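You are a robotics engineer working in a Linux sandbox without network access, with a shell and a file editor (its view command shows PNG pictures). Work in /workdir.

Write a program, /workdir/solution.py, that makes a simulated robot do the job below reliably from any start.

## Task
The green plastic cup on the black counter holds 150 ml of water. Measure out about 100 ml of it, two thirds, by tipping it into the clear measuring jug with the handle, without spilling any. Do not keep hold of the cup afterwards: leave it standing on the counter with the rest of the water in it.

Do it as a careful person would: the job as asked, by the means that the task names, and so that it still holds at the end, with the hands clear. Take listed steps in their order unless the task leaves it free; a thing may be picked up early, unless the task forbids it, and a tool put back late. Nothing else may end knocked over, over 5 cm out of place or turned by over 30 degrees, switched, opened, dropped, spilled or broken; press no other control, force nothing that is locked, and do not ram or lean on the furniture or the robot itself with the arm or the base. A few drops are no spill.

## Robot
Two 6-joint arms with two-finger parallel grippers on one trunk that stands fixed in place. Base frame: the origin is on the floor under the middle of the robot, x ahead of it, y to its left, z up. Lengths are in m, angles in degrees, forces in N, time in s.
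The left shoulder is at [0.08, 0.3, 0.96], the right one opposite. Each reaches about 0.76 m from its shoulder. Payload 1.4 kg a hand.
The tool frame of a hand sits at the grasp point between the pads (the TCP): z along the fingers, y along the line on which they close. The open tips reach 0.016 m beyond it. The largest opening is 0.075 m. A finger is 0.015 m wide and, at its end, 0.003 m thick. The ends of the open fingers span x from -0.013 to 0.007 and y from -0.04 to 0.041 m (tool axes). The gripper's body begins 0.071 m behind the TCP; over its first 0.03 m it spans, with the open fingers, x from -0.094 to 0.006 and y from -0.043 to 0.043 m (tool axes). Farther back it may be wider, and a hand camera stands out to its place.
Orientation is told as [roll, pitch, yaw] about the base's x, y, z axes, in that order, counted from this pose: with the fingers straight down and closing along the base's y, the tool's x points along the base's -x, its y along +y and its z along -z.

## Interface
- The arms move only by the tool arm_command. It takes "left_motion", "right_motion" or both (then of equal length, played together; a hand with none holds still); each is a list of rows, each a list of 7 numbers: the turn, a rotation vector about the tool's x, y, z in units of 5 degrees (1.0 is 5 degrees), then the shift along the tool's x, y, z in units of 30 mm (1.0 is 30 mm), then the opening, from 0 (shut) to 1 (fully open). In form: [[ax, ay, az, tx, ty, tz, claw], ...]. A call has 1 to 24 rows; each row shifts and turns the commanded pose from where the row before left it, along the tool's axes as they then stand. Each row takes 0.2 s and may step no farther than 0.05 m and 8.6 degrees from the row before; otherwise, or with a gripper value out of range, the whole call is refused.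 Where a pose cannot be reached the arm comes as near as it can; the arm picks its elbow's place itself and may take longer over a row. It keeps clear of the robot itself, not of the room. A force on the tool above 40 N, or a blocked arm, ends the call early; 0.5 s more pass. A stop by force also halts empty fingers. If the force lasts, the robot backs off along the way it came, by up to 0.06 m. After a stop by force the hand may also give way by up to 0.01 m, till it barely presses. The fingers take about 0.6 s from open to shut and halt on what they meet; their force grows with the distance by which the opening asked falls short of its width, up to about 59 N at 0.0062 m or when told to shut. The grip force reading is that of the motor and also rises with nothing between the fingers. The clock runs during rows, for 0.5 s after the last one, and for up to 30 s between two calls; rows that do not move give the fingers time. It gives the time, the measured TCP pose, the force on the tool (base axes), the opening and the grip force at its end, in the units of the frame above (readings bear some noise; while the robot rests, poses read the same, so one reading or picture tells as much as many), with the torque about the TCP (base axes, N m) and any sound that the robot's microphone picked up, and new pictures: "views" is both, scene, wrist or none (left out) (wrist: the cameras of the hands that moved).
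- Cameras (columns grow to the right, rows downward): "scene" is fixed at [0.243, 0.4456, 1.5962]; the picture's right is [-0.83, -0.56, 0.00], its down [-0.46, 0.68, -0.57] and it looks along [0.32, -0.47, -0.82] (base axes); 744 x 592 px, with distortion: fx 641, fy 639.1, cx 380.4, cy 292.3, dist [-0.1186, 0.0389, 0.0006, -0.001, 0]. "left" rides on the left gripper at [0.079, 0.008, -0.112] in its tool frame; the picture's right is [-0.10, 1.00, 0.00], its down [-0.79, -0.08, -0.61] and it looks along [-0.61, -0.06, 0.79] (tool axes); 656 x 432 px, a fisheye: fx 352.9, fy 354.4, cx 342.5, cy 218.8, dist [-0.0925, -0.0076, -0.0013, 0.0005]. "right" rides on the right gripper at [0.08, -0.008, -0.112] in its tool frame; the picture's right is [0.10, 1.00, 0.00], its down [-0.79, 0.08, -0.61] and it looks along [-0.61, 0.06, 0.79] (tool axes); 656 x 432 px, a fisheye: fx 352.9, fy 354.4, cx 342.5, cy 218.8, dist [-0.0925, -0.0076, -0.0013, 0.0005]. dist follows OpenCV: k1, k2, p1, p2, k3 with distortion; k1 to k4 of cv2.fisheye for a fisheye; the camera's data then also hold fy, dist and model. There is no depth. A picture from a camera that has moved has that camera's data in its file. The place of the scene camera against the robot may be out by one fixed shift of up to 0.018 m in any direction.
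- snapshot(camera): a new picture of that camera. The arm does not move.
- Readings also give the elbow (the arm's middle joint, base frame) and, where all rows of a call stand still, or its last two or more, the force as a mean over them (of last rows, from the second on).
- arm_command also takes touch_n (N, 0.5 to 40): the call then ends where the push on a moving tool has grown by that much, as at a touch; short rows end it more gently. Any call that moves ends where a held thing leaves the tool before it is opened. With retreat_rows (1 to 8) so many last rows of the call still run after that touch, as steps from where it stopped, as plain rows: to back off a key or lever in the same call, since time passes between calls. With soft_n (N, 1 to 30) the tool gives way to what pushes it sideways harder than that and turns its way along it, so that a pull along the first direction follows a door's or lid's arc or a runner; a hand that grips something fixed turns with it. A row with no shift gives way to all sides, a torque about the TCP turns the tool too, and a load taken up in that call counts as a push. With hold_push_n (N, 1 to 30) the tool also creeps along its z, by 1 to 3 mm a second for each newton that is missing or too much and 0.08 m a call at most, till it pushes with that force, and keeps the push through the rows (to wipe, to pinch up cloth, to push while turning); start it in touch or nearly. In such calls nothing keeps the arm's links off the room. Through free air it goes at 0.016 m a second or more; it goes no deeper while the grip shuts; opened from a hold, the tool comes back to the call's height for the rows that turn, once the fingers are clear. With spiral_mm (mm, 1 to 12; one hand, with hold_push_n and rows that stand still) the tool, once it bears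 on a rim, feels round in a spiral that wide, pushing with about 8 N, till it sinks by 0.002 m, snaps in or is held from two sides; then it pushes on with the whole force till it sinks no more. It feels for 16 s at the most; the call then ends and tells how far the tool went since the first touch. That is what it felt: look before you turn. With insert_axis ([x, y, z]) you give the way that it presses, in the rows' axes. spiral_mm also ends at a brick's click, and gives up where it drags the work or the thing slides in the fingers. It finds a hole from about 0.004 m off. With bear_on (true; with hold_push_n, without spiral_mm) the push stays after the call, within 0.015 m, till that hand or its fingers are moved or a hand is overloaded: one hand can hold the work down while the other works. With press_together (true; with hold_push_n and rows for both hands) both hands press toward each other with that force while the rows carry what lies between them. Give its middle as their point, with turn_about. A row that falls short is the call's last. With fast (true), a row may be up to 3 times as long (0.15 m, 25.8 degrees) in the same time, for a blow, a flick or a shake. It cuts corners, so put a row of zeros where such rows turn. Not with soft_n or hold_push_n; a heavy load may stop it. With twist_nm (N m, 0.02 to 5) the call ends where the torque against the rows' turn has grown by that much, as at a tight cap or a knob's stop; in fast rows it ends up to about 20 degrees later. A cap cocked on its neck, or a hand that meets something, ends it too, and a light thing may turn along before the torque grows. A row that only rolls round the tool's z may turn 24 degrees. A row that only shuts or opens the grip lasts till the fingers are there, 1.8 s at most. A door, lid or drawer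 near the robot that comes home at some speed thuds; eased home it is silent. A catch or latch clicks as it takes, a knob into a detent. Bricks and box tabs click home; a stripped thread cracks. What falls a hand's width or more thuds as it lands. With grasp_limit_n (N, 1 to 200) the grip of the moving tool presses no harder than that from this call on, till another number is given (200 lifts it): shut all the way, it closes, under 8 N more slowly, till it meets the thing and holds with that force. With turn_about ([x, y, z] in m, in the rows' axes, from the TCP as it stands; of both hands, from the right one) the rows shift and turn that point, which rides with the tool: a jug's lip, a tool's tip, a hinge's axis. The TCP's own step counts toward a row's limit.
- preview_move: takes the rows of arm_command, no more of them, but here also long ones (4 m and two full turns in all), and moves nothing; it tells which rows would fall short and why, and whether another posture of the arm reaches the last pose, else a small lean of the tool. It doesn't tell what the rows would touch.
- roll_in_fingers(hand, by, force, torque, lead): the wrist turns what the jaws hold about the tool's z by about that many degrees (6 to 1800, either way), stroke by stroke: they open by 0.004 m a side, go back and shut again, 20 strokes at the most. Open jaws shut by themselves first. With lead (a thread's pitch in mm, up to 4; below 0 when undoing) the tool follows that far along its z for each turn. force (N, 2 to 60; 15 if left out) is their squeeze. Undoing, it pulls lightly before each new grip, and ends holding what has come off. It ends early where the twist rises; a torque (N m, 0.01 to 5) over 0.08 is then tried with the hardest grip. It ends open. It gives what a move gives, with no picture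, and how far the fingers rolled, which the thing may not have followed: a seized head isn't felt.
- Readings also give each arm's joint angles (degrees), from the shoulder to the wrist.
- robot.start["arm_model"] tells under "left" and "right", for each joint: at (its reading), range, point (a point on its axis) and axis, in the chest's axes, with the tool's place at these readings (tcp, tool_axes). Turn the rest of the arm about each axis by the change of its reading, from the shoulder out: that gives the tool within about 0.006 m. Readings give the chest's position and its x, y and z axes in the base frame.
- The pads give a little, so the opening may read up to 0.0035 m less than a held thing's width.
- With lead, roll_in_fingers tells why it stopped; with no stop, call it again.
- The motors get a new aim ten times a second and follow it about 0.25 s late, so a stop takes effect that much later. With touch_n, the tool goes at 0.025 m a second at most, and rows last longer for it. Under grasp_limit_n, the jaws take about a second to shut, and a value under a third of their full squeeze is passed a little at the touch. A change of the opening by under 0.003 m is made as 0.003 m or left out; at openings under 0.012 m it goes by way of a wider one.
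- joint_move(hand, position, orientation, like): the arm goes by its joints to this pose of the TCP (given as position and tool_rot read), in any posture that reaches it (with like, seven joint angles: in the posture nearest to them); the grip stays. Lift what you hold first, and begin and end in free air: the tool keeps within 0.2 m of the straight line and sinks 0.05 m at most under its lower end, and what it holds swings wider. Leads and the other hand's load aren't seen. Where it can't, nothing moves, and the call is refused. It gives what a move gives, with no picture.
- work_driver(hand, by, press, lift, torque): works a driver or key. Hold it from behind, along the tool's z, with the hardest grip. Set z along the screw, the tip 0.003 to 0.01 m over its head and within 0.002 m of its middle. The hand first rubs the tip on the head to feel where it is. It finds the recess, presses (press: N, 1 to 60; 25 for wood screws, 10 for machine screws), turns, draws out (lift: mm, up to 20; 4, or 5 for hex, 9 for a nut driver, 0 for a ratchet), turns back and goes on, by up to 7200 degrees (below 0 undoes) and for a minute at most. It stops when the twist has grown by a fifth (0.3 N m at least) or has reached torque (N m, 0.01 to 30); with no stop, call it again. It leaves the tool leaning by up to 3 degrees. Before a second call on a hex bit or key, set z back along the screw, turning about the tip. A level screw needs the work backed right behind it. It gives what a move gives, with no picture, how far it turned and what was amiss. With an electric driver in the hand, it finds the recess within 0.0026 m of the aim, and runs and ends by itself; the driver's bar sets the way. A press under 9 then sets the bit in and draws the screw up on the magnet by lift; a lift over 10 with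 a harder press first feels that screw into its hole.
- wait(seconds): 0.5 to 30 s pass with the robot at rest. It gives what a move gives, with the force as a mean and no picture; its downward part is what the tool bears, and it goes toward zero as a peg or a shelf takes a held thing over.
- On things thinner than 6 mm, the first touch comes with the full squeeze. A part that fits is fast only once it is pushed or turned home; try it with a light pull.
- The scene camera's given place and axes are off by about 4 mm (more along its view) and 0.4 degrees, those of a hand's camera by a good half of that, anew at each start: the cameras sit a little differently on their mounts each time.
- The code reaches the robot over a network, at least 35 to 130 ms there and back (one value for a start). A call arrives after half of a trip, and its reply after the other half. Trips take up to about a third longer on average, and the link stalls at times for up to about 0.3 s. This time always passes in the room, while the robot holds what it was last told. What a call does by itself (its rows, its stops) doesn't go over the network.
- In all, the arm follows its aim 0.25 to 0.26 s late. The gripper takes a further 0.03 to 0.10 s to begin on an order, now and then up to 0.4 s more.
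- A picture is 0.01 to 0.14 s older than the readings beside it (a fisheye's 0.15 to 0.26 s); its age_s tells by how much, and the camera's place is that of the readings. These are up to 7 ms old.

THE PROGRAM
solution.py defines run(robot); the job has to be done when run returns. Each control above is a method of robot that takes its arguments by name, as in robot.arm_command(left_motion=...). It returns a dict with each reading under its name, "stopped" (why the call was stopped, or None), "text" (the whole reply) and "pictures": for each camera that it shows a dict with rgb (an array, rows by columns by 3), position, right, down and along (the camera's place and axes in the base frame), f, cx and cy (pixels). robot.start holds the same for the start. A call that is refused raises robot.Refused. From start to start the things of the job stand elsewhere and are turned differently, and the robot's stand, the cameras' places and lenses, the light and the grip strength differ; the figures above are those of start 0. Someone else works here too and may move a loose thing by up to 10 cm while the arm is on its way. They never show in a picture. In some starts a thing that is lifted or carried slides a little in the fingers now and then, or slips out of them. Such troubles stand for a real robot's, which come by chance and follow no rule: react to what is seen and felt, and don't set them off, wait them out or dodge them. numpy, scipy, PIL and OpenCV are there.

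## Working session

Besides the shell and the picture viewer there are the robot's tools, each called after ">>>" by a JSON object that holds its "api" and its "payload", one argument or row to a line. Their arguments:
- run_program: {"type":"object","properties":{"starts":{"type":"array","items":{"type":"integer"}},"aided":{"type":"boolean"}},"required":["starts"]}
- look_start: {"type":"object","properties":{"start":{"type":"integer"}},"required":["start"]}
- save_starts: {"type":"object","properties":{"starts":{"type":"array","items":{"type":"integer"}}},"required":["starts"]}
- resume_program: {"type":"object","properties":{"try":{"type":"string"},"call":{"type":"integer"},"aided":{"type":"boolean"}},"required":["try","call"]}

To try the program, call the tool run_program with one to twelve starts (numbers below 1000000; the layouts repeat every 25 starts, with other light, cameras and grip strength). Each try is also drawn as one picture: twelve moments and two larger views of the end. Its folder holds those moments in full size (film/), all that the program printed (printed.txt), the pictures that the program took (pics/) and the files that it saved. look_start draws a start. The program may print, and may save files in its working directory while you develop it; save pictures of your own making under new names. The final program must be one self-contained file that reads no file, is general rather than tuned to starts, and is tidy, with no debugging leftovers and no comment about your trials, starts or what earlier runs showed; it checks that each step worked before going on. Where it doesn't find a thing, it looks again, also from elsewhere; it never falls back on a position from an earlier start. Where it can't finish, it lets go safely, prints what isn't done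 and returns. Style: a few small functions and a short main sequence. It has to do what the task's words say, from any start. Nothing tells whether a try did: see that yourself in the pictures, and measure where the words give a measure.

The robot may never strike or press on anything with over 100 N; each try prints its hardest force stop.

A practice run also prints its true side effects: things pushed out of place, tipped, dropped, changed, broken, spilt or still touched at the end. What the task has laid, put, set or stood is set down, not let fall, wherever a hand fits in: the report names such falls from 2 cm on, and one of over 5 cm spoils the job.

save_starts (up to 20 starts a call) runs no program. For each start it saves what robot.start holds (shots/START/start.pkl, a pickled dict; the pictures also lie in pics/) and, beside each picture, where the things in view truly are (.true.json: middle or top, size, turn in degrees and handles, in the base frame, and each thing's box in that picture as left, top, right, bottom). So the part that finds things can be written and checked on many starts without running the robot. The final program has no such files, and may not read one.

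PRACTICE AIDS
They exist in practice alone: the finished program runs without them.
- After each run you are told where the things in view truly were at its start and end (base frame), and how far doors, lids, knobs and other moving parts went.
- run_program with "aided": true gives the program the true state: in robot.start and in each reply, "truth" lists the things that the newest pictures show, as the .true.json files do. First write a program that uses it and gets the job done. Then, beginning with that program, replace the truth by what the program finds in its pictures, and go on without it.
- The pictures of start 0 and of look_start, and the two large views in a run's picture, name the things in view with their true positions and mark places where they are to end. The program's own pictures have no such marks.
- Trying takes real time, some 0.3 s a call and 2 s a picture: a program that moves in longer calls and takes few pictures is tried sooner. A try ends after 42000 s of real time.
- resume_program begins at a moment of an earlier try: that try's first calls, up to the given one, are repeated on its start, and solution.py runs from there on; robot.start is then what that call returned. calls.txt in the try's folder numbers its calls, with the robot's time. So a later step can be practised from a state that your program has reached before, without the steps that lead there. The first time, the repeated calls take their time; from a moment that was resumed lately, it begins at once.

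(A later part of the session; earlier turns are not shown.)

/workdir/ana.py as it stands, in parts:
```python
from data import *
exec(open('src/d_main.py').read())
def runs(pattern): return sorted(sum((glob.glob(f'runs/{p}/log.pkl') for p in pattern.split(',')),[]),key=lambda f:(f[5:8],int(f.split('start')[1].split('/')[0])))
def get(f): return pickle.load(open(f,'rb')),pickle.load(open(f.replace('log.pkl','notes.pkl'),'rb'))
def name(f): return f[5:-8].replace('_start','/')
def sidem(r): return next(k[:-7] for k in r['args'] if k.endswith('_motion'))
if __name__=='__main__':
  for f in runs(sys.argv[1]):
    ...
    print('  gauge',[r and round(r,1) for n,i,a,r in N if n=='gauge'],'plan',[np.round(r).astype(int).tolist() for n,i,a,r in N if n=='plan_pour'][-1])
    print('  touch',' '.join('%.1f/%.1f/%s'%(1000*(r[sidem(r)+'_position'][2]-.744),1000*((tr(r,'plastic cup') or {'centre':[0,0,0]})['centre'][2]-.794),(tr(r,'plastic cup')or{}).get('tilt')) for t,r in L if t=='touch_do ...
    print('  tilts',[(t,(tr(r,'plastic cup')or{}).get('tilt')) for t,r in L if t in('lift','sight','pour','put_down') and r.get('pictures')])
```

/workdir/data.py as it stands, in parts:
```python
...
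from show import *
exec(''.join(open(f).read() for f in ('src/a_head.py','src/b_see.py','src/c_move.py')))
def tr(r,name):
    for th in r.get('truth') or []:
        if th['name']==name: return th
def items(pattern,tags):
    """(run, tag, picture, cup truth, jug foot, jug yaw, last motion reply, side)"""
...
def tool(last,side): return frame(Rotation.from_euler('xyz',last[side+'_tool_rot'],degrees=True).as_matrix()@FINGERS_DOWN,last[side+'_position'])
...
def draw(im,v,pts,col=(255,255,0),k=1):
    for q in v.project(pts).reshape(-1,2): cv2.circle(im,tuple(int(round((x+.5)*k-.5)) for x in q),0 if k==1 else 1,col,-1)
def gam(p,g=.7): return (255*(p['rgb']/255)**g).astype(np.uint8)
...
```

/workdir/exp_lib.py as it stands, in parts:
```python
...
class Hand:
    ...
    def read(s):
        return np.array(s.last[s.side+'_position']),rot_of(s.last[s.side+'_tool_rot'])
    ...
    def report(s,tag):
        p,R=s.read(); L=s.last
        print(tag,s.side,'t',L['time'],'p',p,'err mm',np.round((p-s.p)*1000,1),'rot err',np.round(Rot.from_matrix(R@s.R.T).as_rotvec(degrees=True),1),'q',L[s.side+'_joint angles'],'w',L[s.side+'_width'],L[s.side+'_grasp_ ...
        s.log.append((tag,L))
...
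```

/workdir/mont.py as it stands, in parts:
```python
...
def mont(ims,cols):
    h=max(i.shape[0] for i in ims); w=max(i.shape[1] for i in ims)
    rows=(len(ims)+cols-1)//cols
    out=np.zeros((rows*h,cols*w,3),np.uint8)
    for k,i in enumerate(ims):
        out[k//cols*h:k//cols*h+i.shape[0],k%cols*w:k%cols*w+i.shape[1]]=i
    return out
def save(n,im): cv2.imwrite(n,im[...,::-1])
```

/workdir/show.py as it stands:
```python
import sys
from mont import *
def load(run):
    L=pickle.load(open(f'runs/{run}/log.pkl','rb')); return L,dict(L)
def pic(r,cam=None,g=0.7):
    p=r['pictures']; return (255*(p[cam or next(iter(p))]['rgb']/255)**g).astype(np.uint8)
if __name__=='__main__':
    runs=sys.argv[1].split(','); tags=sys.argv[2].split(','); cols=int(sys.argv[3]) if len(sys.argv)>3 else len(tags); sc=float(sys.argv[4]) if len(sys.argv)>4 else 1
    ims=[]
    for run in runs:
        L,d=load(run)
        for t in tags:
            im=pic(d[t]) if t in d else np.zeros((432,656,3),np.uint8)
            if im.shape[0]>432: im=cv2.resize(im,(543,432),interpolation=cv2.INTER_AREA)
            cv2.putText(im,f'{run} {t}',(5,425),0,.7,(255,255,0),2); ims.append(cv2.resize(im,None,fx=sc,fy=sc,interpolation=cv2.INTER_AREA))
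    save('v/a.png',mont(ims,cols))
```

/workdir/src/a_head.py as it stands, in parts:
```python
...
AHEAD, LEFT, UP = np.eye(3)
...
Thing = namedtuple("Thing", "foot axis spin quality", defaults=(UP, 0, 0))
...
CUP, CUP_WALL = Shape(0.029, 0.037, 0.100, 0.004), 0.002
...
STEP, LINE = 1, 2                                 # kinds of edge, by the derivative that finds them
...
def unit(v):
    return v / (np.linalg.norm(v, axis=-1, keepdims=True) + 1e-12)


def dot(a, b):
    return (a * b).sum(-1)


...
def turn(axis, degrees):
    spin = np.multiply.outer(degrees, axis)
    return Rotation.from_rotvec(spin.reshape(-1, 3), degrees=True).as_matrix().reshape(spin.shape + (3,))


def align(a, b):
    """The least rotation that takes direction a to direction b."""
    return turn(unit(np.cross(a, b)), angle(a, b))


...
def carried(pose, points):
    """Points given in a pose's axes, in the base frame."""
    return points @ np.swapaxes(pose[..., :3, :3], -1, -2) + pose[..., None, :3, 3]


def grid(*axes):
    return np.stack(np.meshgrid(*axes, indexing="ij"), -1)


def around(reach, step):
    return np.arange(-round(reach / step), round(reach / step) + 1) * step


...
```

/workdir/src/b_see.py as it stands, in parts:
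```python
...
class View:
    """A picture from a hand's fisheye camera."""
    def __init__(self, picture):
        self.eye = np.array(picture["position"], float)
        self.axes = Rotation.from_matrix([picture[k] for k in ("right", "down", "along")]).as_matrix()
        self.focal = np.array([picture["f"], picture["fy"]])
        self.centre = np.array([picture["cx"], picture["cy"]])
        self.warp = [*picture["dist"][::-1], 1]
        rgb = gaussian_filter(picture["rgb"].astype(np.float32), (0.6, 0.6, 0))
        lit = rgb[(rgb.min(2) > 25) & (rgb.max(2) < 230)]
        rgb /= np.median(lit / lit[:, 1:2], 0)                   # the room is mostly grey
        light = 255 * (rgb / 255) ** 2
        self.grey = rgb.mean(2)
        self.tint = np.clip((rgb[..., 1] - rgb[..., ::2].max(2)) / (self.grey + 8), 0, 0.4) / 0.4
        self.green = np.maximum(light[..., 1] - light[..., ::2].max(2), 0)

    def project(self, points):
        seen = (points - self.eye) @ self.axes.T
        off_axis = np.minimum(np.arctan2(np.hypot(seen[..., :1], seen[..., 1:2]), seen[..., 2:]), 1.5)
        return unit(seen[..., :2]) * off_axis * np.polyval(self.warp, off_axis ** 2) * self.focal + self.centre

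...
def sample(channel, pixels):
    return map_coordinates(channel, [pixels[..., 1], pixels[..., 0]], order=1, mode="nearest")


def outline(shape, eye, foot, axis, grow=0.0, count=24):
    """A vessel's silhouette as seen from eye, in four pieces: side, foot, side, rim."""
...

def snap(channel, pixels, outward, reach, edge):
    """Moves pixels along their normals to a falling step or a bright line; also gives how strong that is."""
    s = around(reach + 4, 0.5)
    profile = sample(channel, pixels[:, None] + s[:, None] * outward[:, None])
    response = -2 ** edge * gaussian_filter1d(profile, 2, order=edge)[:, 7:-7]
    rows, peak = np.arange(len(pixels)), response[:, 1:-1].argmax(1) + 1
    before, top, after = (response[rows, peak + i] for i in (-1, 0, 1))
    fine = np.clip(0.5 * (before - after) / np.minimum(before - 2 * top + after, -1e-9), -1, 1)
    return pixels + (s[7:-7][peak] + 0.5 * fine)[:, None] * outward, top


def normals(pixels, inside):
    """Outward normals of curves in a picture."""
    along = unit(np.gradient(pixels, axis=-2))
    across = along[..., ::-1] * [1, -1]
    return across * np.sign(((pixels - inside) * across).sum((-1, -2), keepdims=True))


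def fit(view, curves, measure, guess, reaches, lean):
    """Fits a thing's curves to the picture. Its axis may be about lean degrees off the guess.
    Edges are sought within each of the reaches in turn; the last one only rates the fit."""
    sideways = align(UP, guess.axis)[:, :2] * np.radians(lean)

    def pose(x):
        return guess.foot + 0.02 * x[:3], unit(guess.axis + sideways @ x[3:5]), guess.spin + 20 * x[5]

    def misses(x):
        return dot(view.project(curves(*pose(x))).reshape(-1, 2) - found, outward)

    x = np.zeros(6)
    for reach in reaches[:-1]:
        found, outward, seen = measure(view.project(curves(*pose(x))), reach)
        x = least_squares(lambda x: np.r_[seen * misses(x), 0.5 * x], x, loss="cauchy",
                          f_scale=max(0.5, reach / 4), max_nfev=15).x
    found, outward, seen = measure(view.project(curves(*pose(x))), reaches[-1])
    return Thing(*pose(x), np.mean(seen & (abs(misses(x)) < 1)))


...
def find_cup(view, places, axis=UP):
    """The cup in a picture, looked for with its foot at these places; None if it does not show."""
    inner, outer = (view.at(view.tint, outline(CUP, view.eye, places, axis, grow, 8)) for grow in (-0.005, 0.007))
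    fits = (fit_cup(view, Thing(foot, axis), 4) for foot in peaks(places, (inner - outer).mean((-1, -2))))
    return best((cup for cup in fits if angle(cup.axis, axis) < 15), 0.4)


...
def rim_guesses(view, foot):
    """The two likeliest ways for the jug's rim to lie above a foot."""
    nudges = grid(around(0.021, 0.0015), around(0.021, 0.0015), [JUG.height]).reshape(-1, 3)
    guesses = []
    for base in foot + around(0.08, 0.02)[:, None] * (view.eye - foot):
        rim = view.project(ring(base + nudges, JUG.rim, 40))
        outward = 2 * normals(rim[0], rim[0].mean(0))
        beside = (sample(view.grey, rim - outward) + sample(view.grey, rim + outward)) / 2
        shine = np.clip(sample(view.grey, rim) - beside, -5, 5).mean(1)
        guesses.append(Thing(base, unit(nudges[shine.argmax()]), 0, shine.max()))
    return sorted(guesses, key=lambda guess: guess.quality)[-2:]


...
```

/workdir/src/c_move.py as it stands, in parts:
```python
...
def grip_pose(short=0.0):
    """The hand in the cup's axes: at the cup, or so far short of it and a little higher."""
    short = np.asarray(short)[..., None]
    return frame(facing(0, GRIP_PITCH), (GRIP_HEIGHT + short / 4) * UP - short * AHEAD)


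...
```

View /workdir/runs/010_start8/film.png

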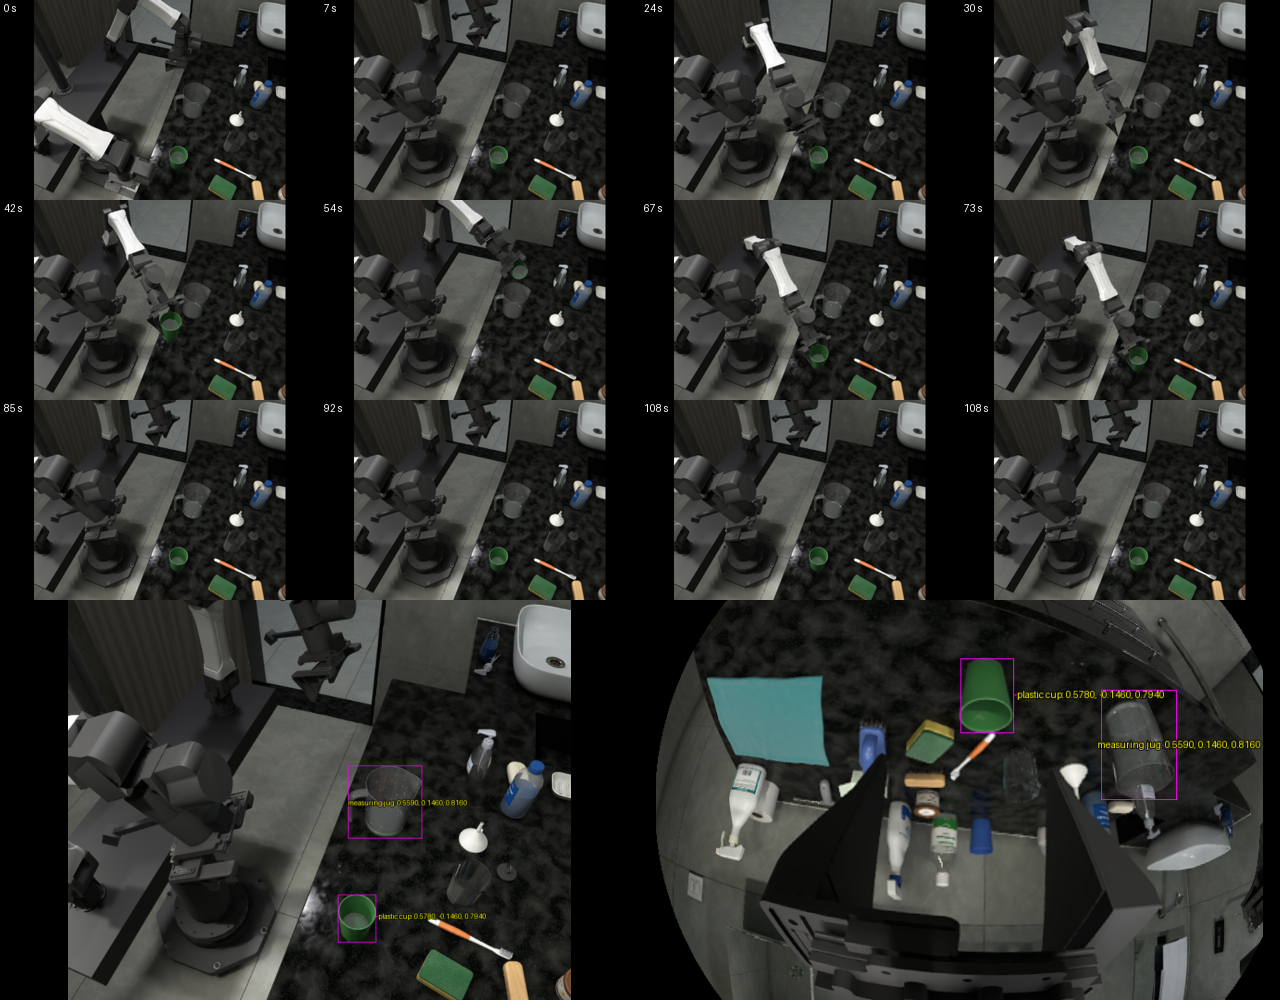

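```bash
cd /workdir; cat > t26.py <<'E'
from ana import *
def held_items(pattern):
    for f in runs(pattern):
        L=pickle.load(open(f,'rb')); last=None
        for k,(t,r) in enumerate(L):
            if 'time' in r and 'camera' not in r.get('args',{}): last=r
            if t!='start' and t!='touch_down' and 'camera' in r['args'] and r['args']['camera']!='scene':
                side=r['args']['camera']
                if last[side+'_width']<0.074 and last[side+'_grasp_force']>8: yield name(f),t,r['pictures'][side],tool(last,side),tr(r,'plastic cup')
def held(v,T):
    usual=T@np.linalg.inv(grip_pose()); slides=grid(around(0.016, 0.004), around(0.004, 0.004), np.arange(-0.045, 0.02, 0.003))
    return find_cup(v,carried(usual,slides),usual[:3,2]),usual
if __name__=='__main__':
    _b=best
    def best(th,q): return _b(th,0)
    ims=[]
    for run,t,p,T,c in held_items(sys.argv[1]):
        v=View(p); cup,G=held(v,T)
        print(run,t,cup and (((cup.foot-G[:3,3])@G[:3,:3]*1000).round(1),np.degrees((cup.axis@G[:3,:3])[:2]).round(1),'q%.2f'%cup.quality))
        if cup is None or cup.quality<.45:
            im=gam(p,.6)
            if cup: draw(im,v,outline(CUP,v.eye,cup.foot,cup.axis))
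            im=im[:,180:500].copy(); cv2.putText(im,run+t,(5,425),0,.6,(255,255,0),1); ims.append(im)
    if ims: save('v/a.png',mont(ims[:18],6))
E
python t26.py '010*' | sed 's/array//g'
```

```text
010/0 take None
010/0 lift (([ 8.8,  3.5, -0.5]), ([-1.1,  0.2]), 'q0.59')
010/0 sight None
010/0 sight None
010/0 pour (([ 9.2,  2.9, -1.6]), ([0.5, 0.9]), 'q0.44')
010/0 put_down (([ 9.8,  3.2, -0. ]), ([-1.8,  0.3]), 'q0.59')
010/2 take None
010/2 lift (([12.5, -0.2, -1.7]), ([ 4.5, -0.6]), 'q0.41')
010/2 sight (([ 4.3, -1.3,  2.3]), ([1.3, 0.7]), 'q0.71')
010/2 pour (([ 4. , -2.2,  2.5]), ([1.9, 0.6]), 'q0.60')
010/2 put_down (([ 8.6, -1.8,  0.6]), ([-1.3,  0.1]), 'q0.43')
010/3 take None
010/3 lift (([20.6, -1.9, -3.6]), ([-8.8,  2.1]), 'q0.48')
010/3 sight (([ 9.1,  1. , -2.7]), ([-2. ,  0.2]), 'q0.61')
010/3 pour (([ 9. ,  0.9, -2.9]), ([-1.7,  0.2]), 'q0.72')
010/3 put_down (([10.4,  1.1, -2.6]), ([-2.4,  0.6]), 'q0.51')
010/5 take None
010/5 lift (([ 5.5, -1. , -2.2]), ([-1.3,  0.6]), 'q0.48')
010/5 sight (([ 4.8,  0.6, -2.3]), ([-1.3, -0.5]), 'q0.70')
010/5 pour (([ 4.7,  0.3, -2.9]), ([-1.3, -0.3]), 'q0.58')
010/5 put_down None
010/8 take None
010/8 lift (([ 2.7,  0.3, -3.4]), ([0.7, 0.1]), 'q0.68')
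010/8 sight (([ 3.3,  0. , -5.1]), ([ 3.2, -0.6]), 'q0.50')
010/8 pour (([ 2.3, -0.6, -3.9]), ([1.1, 0.5]), 'q0.72')
010/8 put_down (([ 3.5,  0.2, -2.9]), ([0.6, 0.4]), 'q0.69')
010/11 take None
010/11 lift (([3.5, 0.6, 1.5]), ([-0.6, -1. ]), 'q0.47')
010/11 sight None
010/11 pour (([-1.7,  0.6,  4.2]), ([ 3.3, -0.4]), 'q0.52')
010/11 put_down None
010/12 take (([ 11.6,  -1.1, -11.1]), ([-0.2,  0.2]), 'q0.41')
010/12 lift (([10.1, -0.7,  2.7]), ([-2.3, -0.1]), 'q0.61')
010/12 sight (([8.9, 0.3, 3.6]), ([-2.5, -0.9]), 'q0.55')
010/12 pour (([ 6.7, -0.4,  3.6]), ([ 0.1, -0.3]), 'q0.75')
010/12 put_down (([ 9. , -0.3,  3. ]), ([-1.5, -0.3]), 'q0.67')
010/15 take None
010/15 lift (([13.4,  1. , -6.5]), ([-0.1, -0.4]), 'q0.43')
010/15 sight (([ 3.8, -1. , -2.9]), ([ 0.4, -0.3]), 'q0.61')
010/15 pour (([ 3.9, -0.6, -3.4]), ([ 0.8, -0.2]), 'q0.64')
010/15 put_down (([ 7.2,  0.1, -3.9]), ([-0.7, -0.5]), 'q0.53')
```

View /workdir/v/a.png

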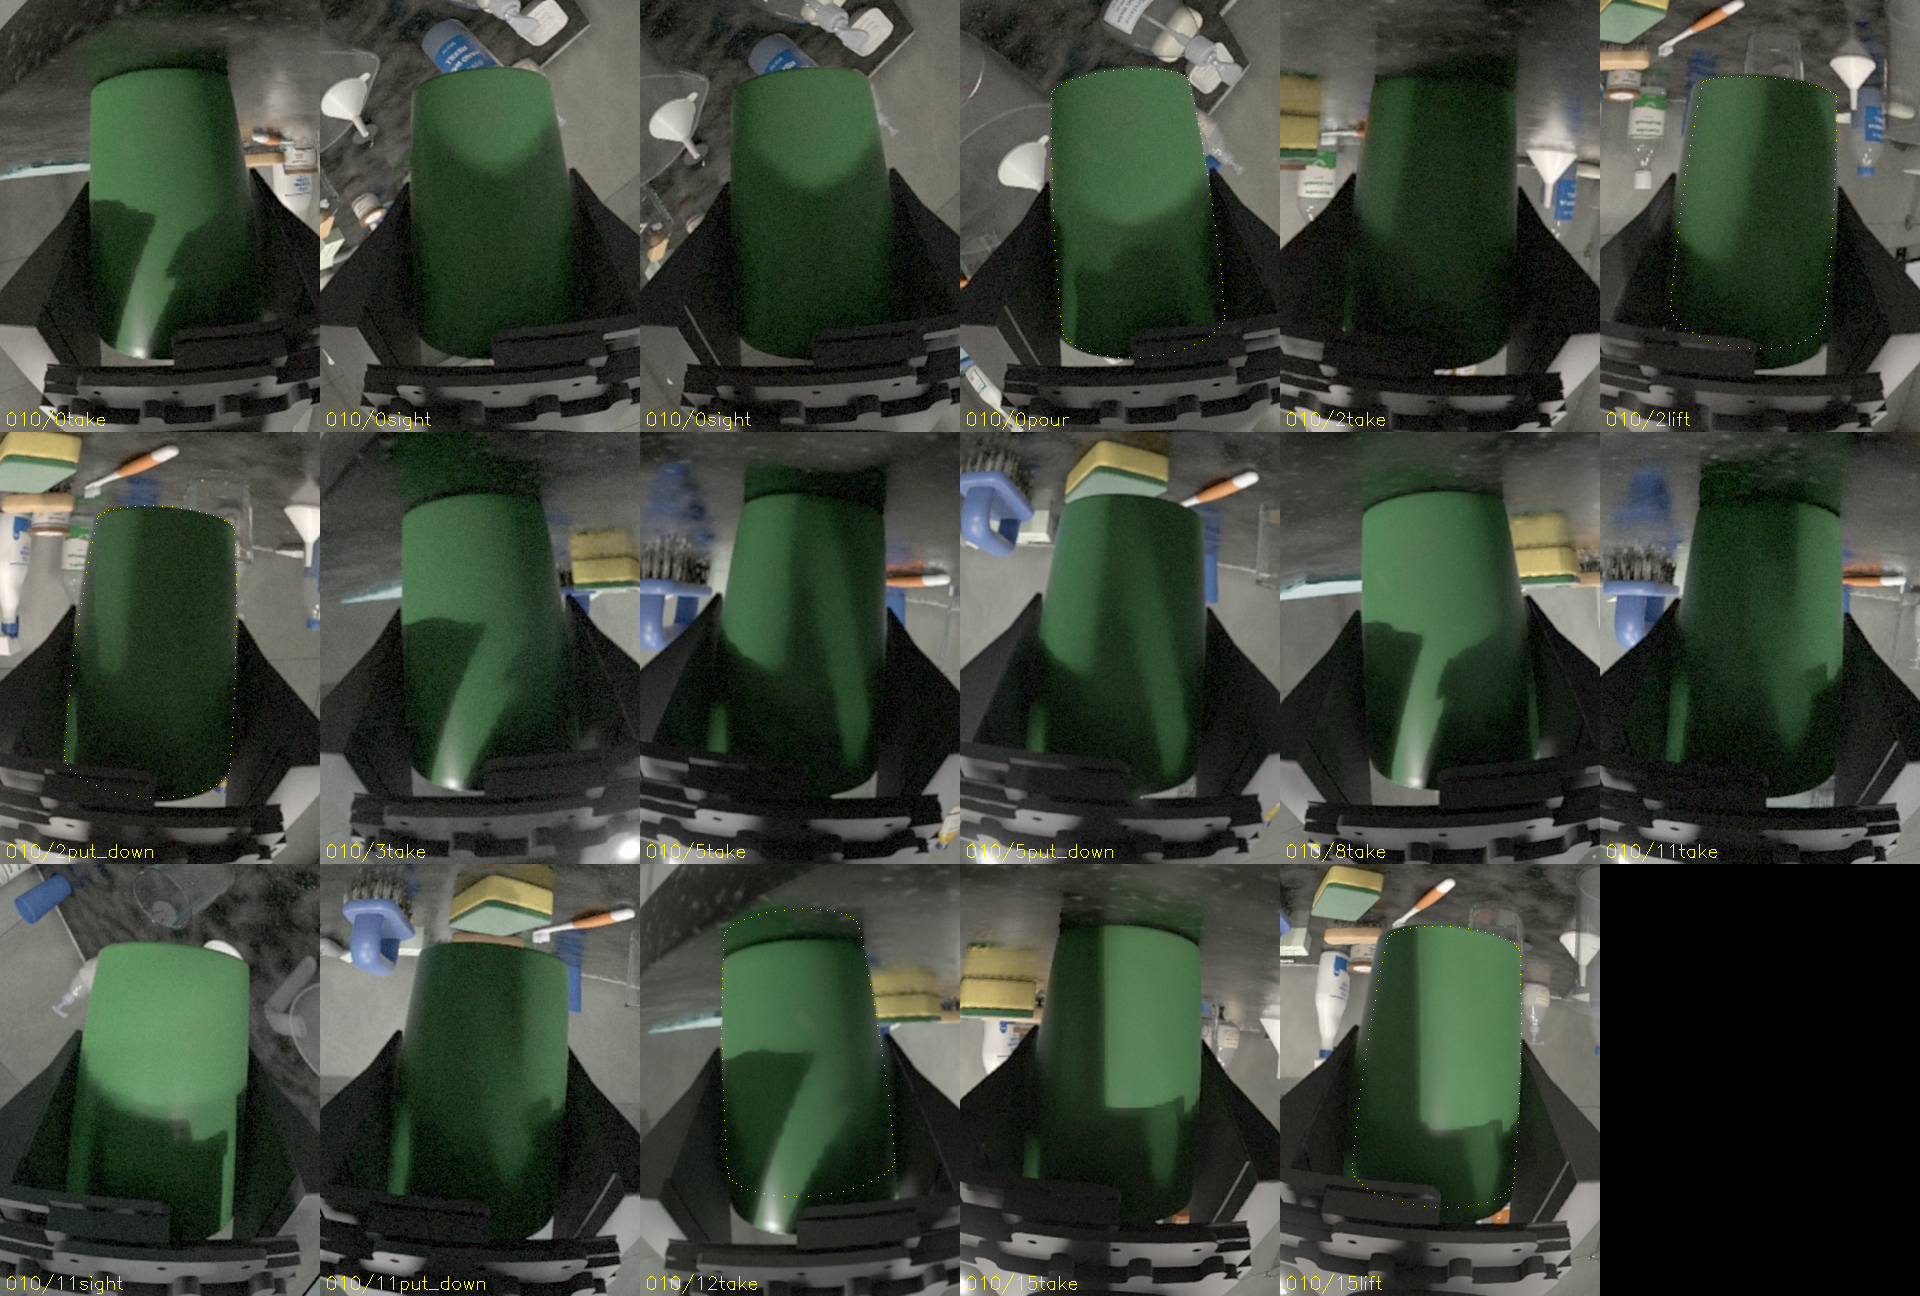

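```bash
cd /workdir; cp -r src src_v2; python - <<'E'
s=open('src/b_see.py').read()
s=s.replace(s[s.index("        light = 255"):s.index("    def project")],'''        self.colours, self.grey = np.moveaxis(rgb, 2, 0), rgb.mean(2)
        self.tint = np.clip((rgb[..., 1] - rgb[..., ::2].max(2)) / (self.grey + 8), 0, 0.4) / 0.4

''')
s=s.replace(s[s.index("def snap"):s.index("def normals")],'''def fall(channel, lines, blur, edge=STEP):
    """How strongly a falling step or a bright line shows at each point of lines in a picture."""
    return -(2 * blur) ** edge * gaussian_filter1d(sample(channel, lines), 2 * blur, order=edge)


''')
s=s.replace(s[s.index("def fit(view"):s.index("def best")],'''def fit(view, curves, edges, guess, reaches, lean):
    """Fits a thing's curves to the edges in a picture; its axis may be about lean degrees off the guess.
    Edges are sought within each of the reaches in turn. Its quality is the share of the curves that lies on them."""
    sideways = align(UP, guess.axis)[:, :2] * np.radians(lean)

    def pose(x):
        return guess.foot + 0.02 * x[:3], unit(guess.axis + sideways @ x[3:5]), guess.spin + 20 * x[5]

    def snap(x, reach):
        pixels = view.project(curves(*pose(x)))
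        outward, steps = normals(pixels), around(2 * reach + 4, 0.5)
        strength = edges(pixels[..., None, :] + steps[:, None] * outward[..., None, :]) * (abs(steps) <= reach)
        weights = np.clip(strength / (strength.max(-1, keepdims=True) + 1e-9) - 0.8, 0, 0.2)
        weights *= abs(steps - steps[strength.argmax(-1), None]) < 1.2
        offsets = dot(weights, steps) / (weights.sum(-1) + 1e-9)
        return pixels + offsets[..., None] * outward, outward, strength.max(-1) > 1

    def misses(x, found, outward, seen):
        return np.r_[(seen * dot(view.project(curves(*pose(x))) - found, outward)).ravel(), 0.5 * x]

    x = np.zeros(6)
    for reach in reaches:
        x = least_squares(misses, x, args=snap(x, reach), loss="cauchy", f_scale=max(0.5, reach / 4), max_nfev=15).x
    found, outward, seen = snap(x, 6)
    return Thing(*pose(x), np.mean(seen.ravel() & (abs(misses(x, found, outward, seen)[:-6]) < 1)))


def fit_cup(view, guess, lean):
    def edges(lines):
        """Sharp changes of colour near where the green ends; a sheen greys the cup's last millimetres."""
        sharp = np.linalg.norm([fall(colour, lines, 1) for colour in view.colours], axis=0)
        return sharp * np.clip(fall(view.tint, lines, size / 4), 0, 0.15) * K

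    size = 0.01 * view.focal[0] / np.linalg.norm(guess.foot + CUP.height / 2 * guess.axis - view.eye)
    return fit(view, lambda foot, axis, _: outline(CUP, view.eye, foot, axis), edges, guess,
               (size + 2, size / 2 + 2, size / 4 + 2, 3, 2), lean)


def fit_jug(view, guess, lean, floor_edge):
    def edges(lines):
        """The rim shows as a line; the floor's edge does so only up close, and as a step from afar."""
        return np.array([fall(view.grey, lines[0], 1, LINE), fall(view.grey, lines[1], 1, floor_edge)])

    return fit(view, jug_rings, edges, guess, (6, 4, 3, 2, 2), lean)

K=3
''')
s=s.replace(s[s.index("def normals"):s.index("def fit(view")],'''def normals(pixels):
    """Outward normals of curves in a picture, whichever way they run."""
    across = unit(np.gradient(pixels, axis=-2))[..., ::-1] * [1, -1]
    return across * np.sign(dot(pixels - pixels.reshape(-1, 2).mean(0), across).sum(-1))[..., None, None]


''').replace('normals(rim[0], rim[0].mean(0))','normals(rim[0])')
open('src/b_see.py','w').write(s)
E
cat > t26.py <<'E'
exec(open('data.py').read()); exec(open('ana.py').read().replace('from data import *','').split("if __name__")[0])
def held_items(pattern):
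    for f in runs(pattern):
        L=pickle.load(open(f,'rb')); last=None
        for k,(t,r) in enumerate(L):
            if 'time' in r and 'camera' not in r.get('args',{}): last=r
            if t not in('start','touch_down','down','grip','take') and 'camera' in r['args'] and r['args']['camera']!='scene':
                side=r['args']['camera']
                if last[side+'_width']<0.074 and last[side+'_grasp_force']>8: yield name(f),t,r['pictures'][side],tool(last,side),tr(r,'plastic cup')
def held(v,T):
    usual=T@np.linalg.inv(grip_pose()); slides=grid(around(0.016, 0.004), around(0.004, 0.004), np.arange(-0.045, 0.02, 0.003))
    return find_cup(v,carried(usual,slides),usual[:3,2]),usual
if __name__=='__main__':
    _b=best
    def best(th,q): return _b(th,0)
    for a in sys.argv[2:]: exec(a)
    ims=[]; R={}
    for run,t,p,T,c in held_items(sys.argv[1]):
        v=View(p); cup,G=held(v,T)
        R.setdefault(run,[]).append(np.r_[(cup.foot-G[:3,3])@G[:3,:3]*1000,np.degrees((cup.axis@G[:3,:3])[:2]),cup.quality])
        im=gam(p,.6); draw(im,v,outline(CUP,v.eye,cup.foot,cup.axis))
        im=im[:,180:500].copy(); cv2.putText(im,run+t+' %.2f'%cup.quality,(5,425),0,.6,(255,255,0),1); ims.append((cup.quality,im))
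    dev=[]
    for run,a in R.items():
        a=np.array(a); dev.append(a-np.median(a,0))
        if 'V' in globals(): print(run,' | '.join('%5.1f %4.1f %5.1f %4.1f %4.1f %.2f'%tuple(x) for x in a))
    dev=np.concatenate(dev); print(sys.argv[2:],'rms',dev[:,:5].std(0).round(2),'mad',np.abs(dev[:,:5]).mean(0).round(2),'q',np.percentile([q for q,_ in ims],[0,10,50]).round(2))
    save('v/a.png',mont([im for q,im in sorted(ims,key=lambda x:x[0])[:18]],6))
E
python t26.py '008*,009*,010*' V=1
```

```text
Traceback (most recent call last):
  File "/workdir/t26.py", line 20, in <module>
    R.setdefault(run,[]).append(np.r_[(cup.foot-G[:3,3])@G[:3,:3]*1000,np.degrees((cup.axis@G[:3,:3])[:2]),cup.quality])
                                       ^^^^^^^^
AttributeError: 'NoneType' object has no attribute 'foot'
```

View /workdir/v/a.png

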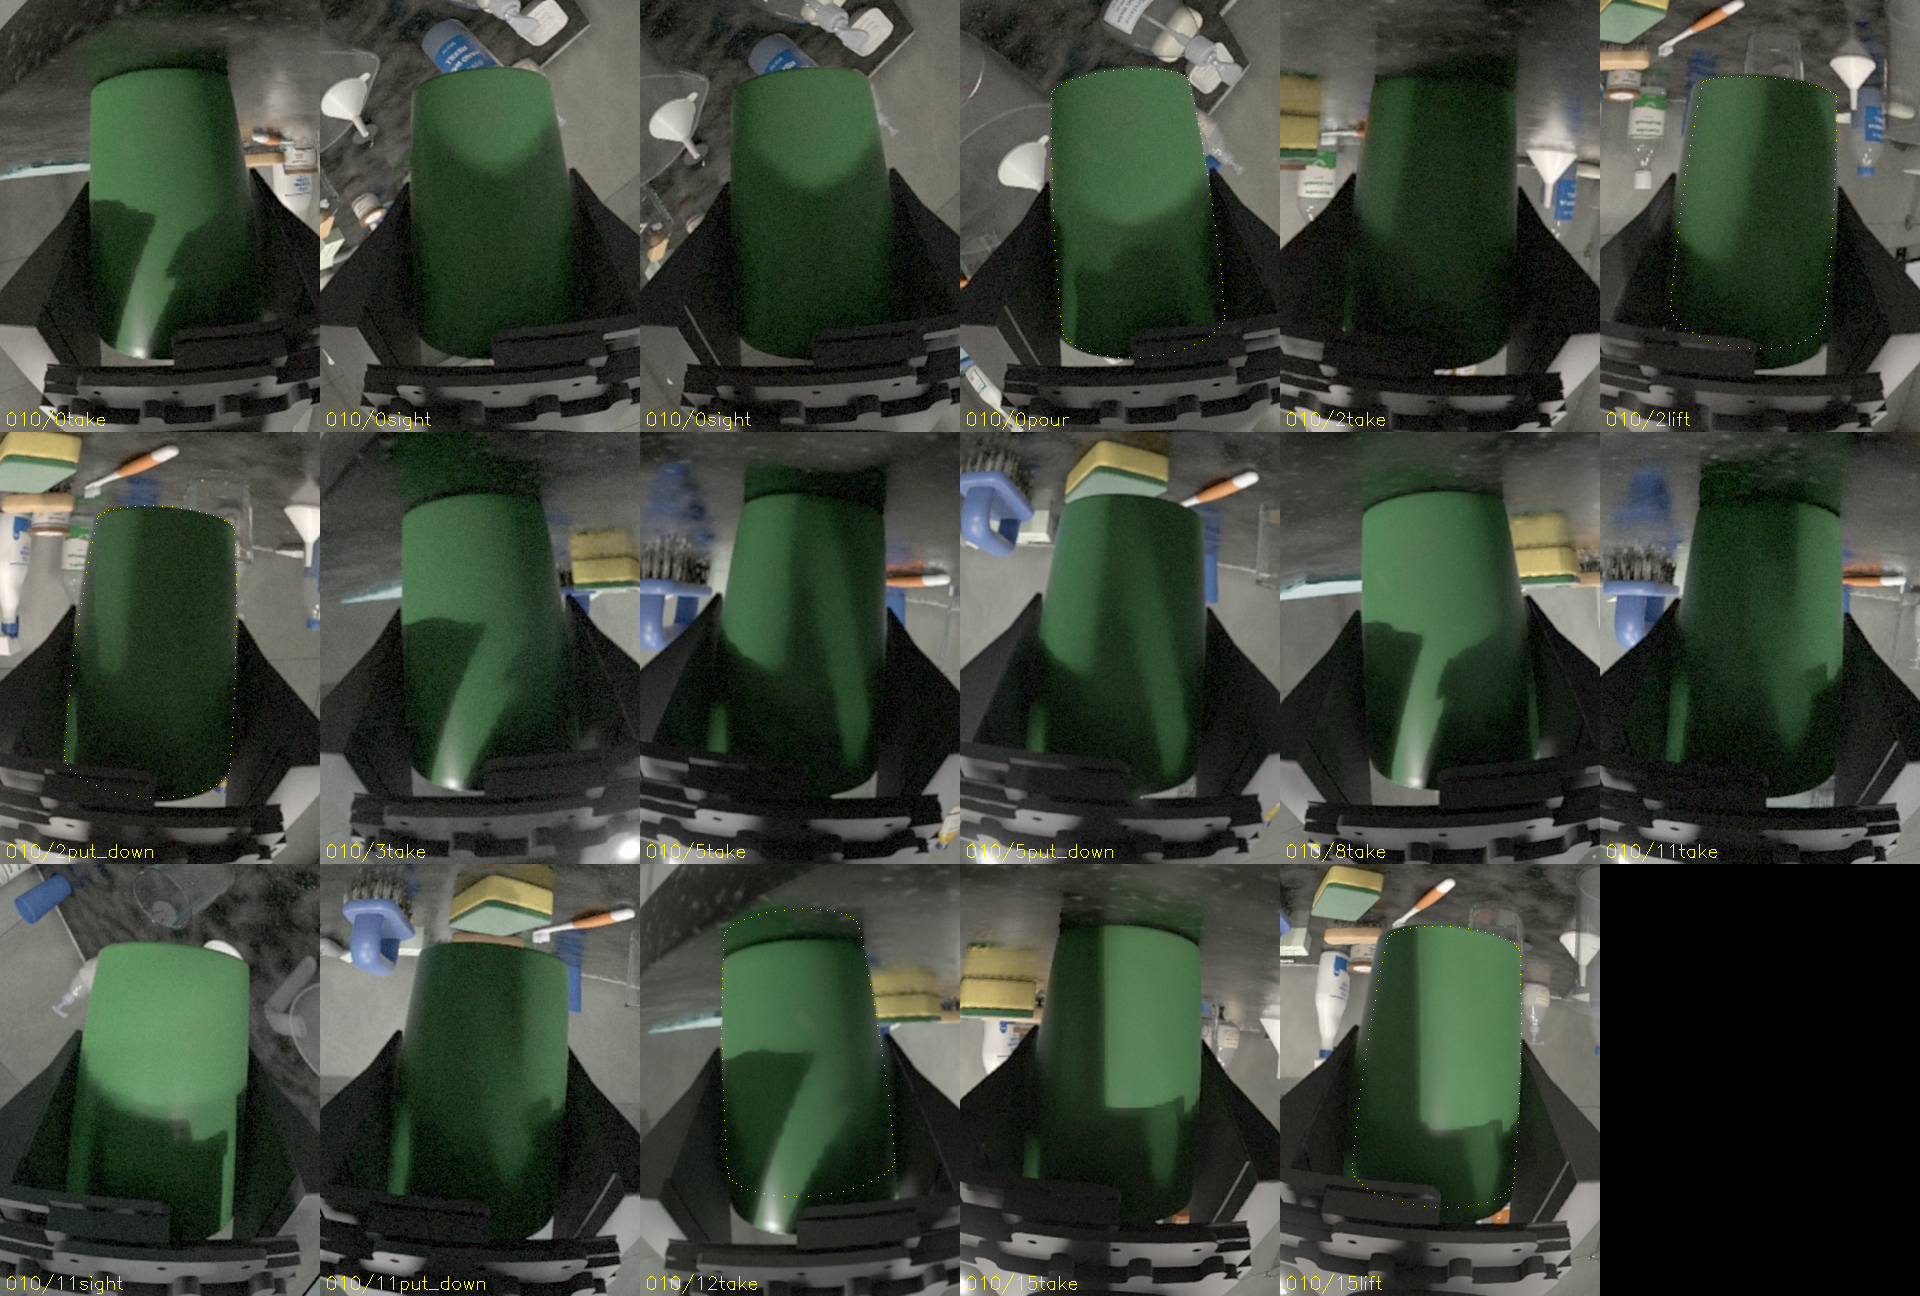

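```bash
cd /workdir; sed -i 's/around(2 \* reach + 4, 0.5)/around(reach + 16, 0.5)/' src/b_see.py; python - <<'E'
s=open('t26.py').read()
s=s.replace("cup,G=held(v,T)\n","cup,G=held(v,T)\n        if cup is None: print(run,t,'NONE'); cup=Thing(G[:3,3],G[:3,2])\n")
open('t26.py','w').write(s)
E
python t26.py '008*,009*,010*' V=1
```

```text
008/0 back NONE
008/0   4.7  2.1   1.3 -2.7  1.1 0.48 |   5.8  2.1   0.3 -2.7  1.5 0.38 |   5.1  2.1   0.6 -2.5  1.6 0.44 |   0.0  0.0   0.0  0.0  0.0 0.00
008/5   0.3 -0.4  -6.6 -1.0 -0.2 0.47 |  -1.1  0.6  -6.4  0.1 -0.6 0.62 |  -0.9  0.4  -6.4  0.1 -0.6 0.59 |   0.2 -0.0  -6.9 -0.8 -0.2 0.55
009/1   6.7  2.4 -15.7 -1.5 -0.4 0.67
009/3   7.7  2.0  -3.0 -2.2  0.1 0.51 |   8.2  2.1  -3.6 -2.5 -0.2 0.42 |   7.8  1.7  -3.8 -1.9  0.1 0.46 |   8.3  2.1  -3.2 -2.5  0.0 0.58
009/4   3.9 -0.4  -2.8 -0.0 -0.2 0.50 |   2.4  0.9  -2.8  1.2 -0.1 0.71 |   1.9  0.2  -3.0  1.9  0.2 0.58 |   3.8 -0.7  -2.8  0.1 -0.3 0.66
009/6   3.7  0.8  -5.3 -1.3 -0.2 0.54 |   3.0  1.1  -5.0 -0.2  0.1 0.64 |   3.2  1.2  -5.0 -0.0  0.1 0.68 |   3.5 -1.2  -5.6 -0.8 -0.2 0.59
009/7   8.8 -2.1  -1.1 -0.9 -0.1 0.58 |   7.1 -1.3  -1.3  2.3 -0.4 0.51 |   8.0 -1.4  -0.5  1.8 -0.1 0.60 |   9.1 -3.6   0.6  1.8  0.8 0.55
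009/12   6.1 -0.2  -0.3 -0.9 -0.1 0.56 |   6.2 -0.2   0.5 -1.5 -0.3 0.47 |   5.9 -0.2   0.4 -1.2 -0.5 0.51 |   6.0 -0.3  -0.2 -1.0  0.0 0.61
009/15   5.7  1.7  -1.5 -1.4  0.3 0.55 |   5.1  1.3  -1.8 -0.6 -0.0 0.51 |   5.6  1.1  -1.8 -1.7  0.4 0.70 |   6.0  1.8  -0.9 -1.9  0.3 0.61
009/18  11.5 -6.2 -25.6 -2.3  3.2 0.56 |  11.0 -6.5 -25.2 -2.2  3.3 0.74 |  10.7 -6.7 -26.0 -1.6  3.6 0.79 |  10.9 -6.8 -25.7 -1.5  3.3 0.62
009/20   4.4  0.2  -3.0 -1.4  0.8 0.50 |   3.8 -0.1  -2.6  0.1  0.6 0.45 |   3.5  0.4  -2.6  0.3  0.2 0.50 |   3.2  1.1  -5.2  3.2 -1.1 0.32
009/22   2.7 -2.8  -3.2  0.2  0.7 0.52 |   2.3 -2.6  -4.0  0.8  0.6 0.46 |   2.0 -2.6  -3.9  1.2  0.6 0.50 |   7.1 -3.1  -2.3 -2.5  1.1 0.59
009/24   6.9  0.6 -24.9  0.0 -0.4 0.74 |   7.2  0.8 -23.8  0.3 -0.4 0.74 |   7.1  0.4 -24.5  0.2 -0.6 0.71 |   6.8  0.4 -24.6 -0.2 -0.4 0.71
009/34   0.2  1.1   1.2  2.2  0.1 0.54 |  -1.4 -0.3   1.5  4.2 -0.2 0.42 |  -0.8  0.5   1.0  2.8 -0.2 0.52 |  -3.8  1.0   4.3  5.0 -0.4 0.46
010/0   8.5  3.6  -0.8 -1.1  0.1 0.54 |   9.1  3.3  -1.5 -1.6  0.5 0.49 |   8.9  3.3  -1.3 -1.1  0.2 0.44 |   8.8  3.2  -1.4 -0.7  0.4 0.40 |   9.4  3.5  -0.4 -2.1  0.2 0.55
010/2   4.6 -2.6   1.4  0.9  0.5 0.44 |   4.1 -0.8   1.9  1.8  0.2 0.61 |   4.2 -2.3   2.3  1.7  0.4 0.68 |   5.0 -2.6   1.0  0.3  0.4 0.64
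010/3   7.7  1.1  -2.7 -1.4  0.5 0.51 |   7.6  0.9  -3.5 -0.7  0.1 0.47 |   8.8  1.0  -3.2 -1.6  0.2 0.55 |   9.8  1.2  -2.4 -3.2  0.7 0.57
010/5   5.3 -0.5  -2.6 -1.6 -0.2 0.50 |   3.4  0.5  -2.5  0.0 -0.7 0.55 |   3.9  0.3  -3.2 -0.6 -0.4 0.51 |   5.9 -0.5  -2.6 -2.0 -0.3 0.50
010/8   1.5  0.1  -3.7  2.0  0.4 0.52 |   2.8  0.3  -4.4  1.2 -0.1 0.46 |   2.1 -0.3  -4.4  1.3  0.1 0.61 |   3.1  0.4  -3.7  0.7  0.3 0.52
010/11  -0.3 -0.5   1.3  2.4 -0.1 0.58 |  -2.5  0.7   3.8  3.8 -0.7 0.53 |  -2.5  0.5   3.9  3.8 -0.5 0.36 |  -0.9 -0.2   3.4  2.8 -0.3 0.42
010/12   8.6 -0.5   2.0 -1.1 -0.0 0.51 |   8.0 -0.4   2.9 -1.2 -0.5 0.49 |   7.4 -0.1   3.3 -0.8 -0.7 0.52 |   9.3 -0.3   2.4 -1.7 -0.1 0.50
010/15   3.2 -1.3  -3.8  1.3 -0.4 0.50 |   2.7 -1.1  -3.3  1.4 -0.2 0.57 |   3.2 -0.8  -3.6  1.3  0.1 0.60 |   4.5 -0.7  -3.9 -0.6 -0.5 0.48
['V=1'] rms [0.99 0.52 0.62 0.85 0.3 ] mad [0.6  0.32 0.39 0.56 0.19] q [0.   0.44 0.53]
```

```bash
cd /workdir; python - <<'E'
s=open('src/b_see.py').read()
s=s.replace("outward, strength.max(-1) > 1","outward, np.clip((strength.max(-1) - S0) / S1, 0, 1)")
s=s.replace("    def misses(x, found, outward, seen):\n        return np.r_[(seen * dot(view.project(curves(*pose(x))) - found, outward)).ravel(), 0.5 * x]","    def misses(x, found, outward, seen):\n        return np.r_[(seen * dot(view.project(curves(*pose(x))) - found, outward)).ravel(), PR * x]")
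s=s.replace("np.mean(seen.ravel() & (abs(misses(x, found, outward, seen)[:-6]) < 1))","np.mean((seen > 0) & (abs(misses(x, found, outward, 1)[:-6]) < 1).reshape(seen.shape))")
s=s.replace("(size + 2, size / 2 + 2, size / 4 + 2, 3, 2)","RE(size)").replace("size / 4), 0, 0.15)","size / BL), 0, 0.15)")
s=s.replace("K=3\n","K=3;S0=1;S1=.01;PR=.5;BL=4\nRE=lambda size:(size + 2, size / 2 + 2, size / 4 + 2, 3, 2)\n")
open('src/b_see.py','w').write(s)
E
export OMP_NUM_THREADS=1; P='008*,009*,010*'
( python t26.py $P S1=3; python t26.py $P S1=8;  python t26.py $P S1=3 K=6; python t26.py $P S1=3 BL=3 ) > o1.txt &
( python t26.py $P PR=2; python t26.py $P S1=3 PR=2; python t26.py $P S1=3 'RE=lambda s:(s/2+2,s/4+2,s/4+2,3,2)';python t26.py $P S1=3 PR=2 'RE=lambda s:(s/2+2,s/4+2,s/4+2,3,2)' ) > o2.txt; wait; cat o1.txt o2.txt
```

```text
['S1=3'] rms [0.87 0.45 0.56 0.8  0.25] mad [0.57 0.29 0.37 0.56 0.18] q [0.4  0.44 0.52]
['S1=8'] rms [0.86 0.45 0.64 1.45 0.37] mad [0.58 0.29 0.4  0.65 0.21] q [0.25 0.43 0.51]
008/0 back NONE
['S1=3', 'K=6'] rms [1.08 0.52 0.57 0.88 0.28] mad [0.66 0.32 0.37 0.59 0.19] q [0.   0.47 0.56]
['S1=3', 'BL=3'] rms [0.86 0.46 0.57 0.83 0.27] mad [0.55 0.29 0.38 0.56 0.19] q [0.39 0.43 0.52]
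008/0 back NONE
['PR=2'] rms [0.97 0.51 0.62 0.79 0.28] mad [0.57 0.31 0.38 0.52 0.19] q [0.   0.44 0.53]
['S1=3', 'PR=2'] rms [0.85 0.45 0.56 0.79 0.28] mad [0.54 0.29 0.37 0.53 0.19] q [0.4  0.44 0.52]
['S1=3', 'RE=lambda s:(s/2+2,s/4+2,s/4+2,3,2)'] rms [0.87 0.45 0.56 0.8  0.25] mad [0.58 0.29 0.37 0.56 0.19] q [0.38 0.44 0.52]
['S1=3', 'PR=2', 'RE=lambda s:(s/2+2,s/4+2,s/4+2,3,2)'] rms [0.85 0.45 0.57 0.76 0.26] mad [0.54 0.28 0.37 0.53 0.19] q [0.36 0.44 0.52]
```

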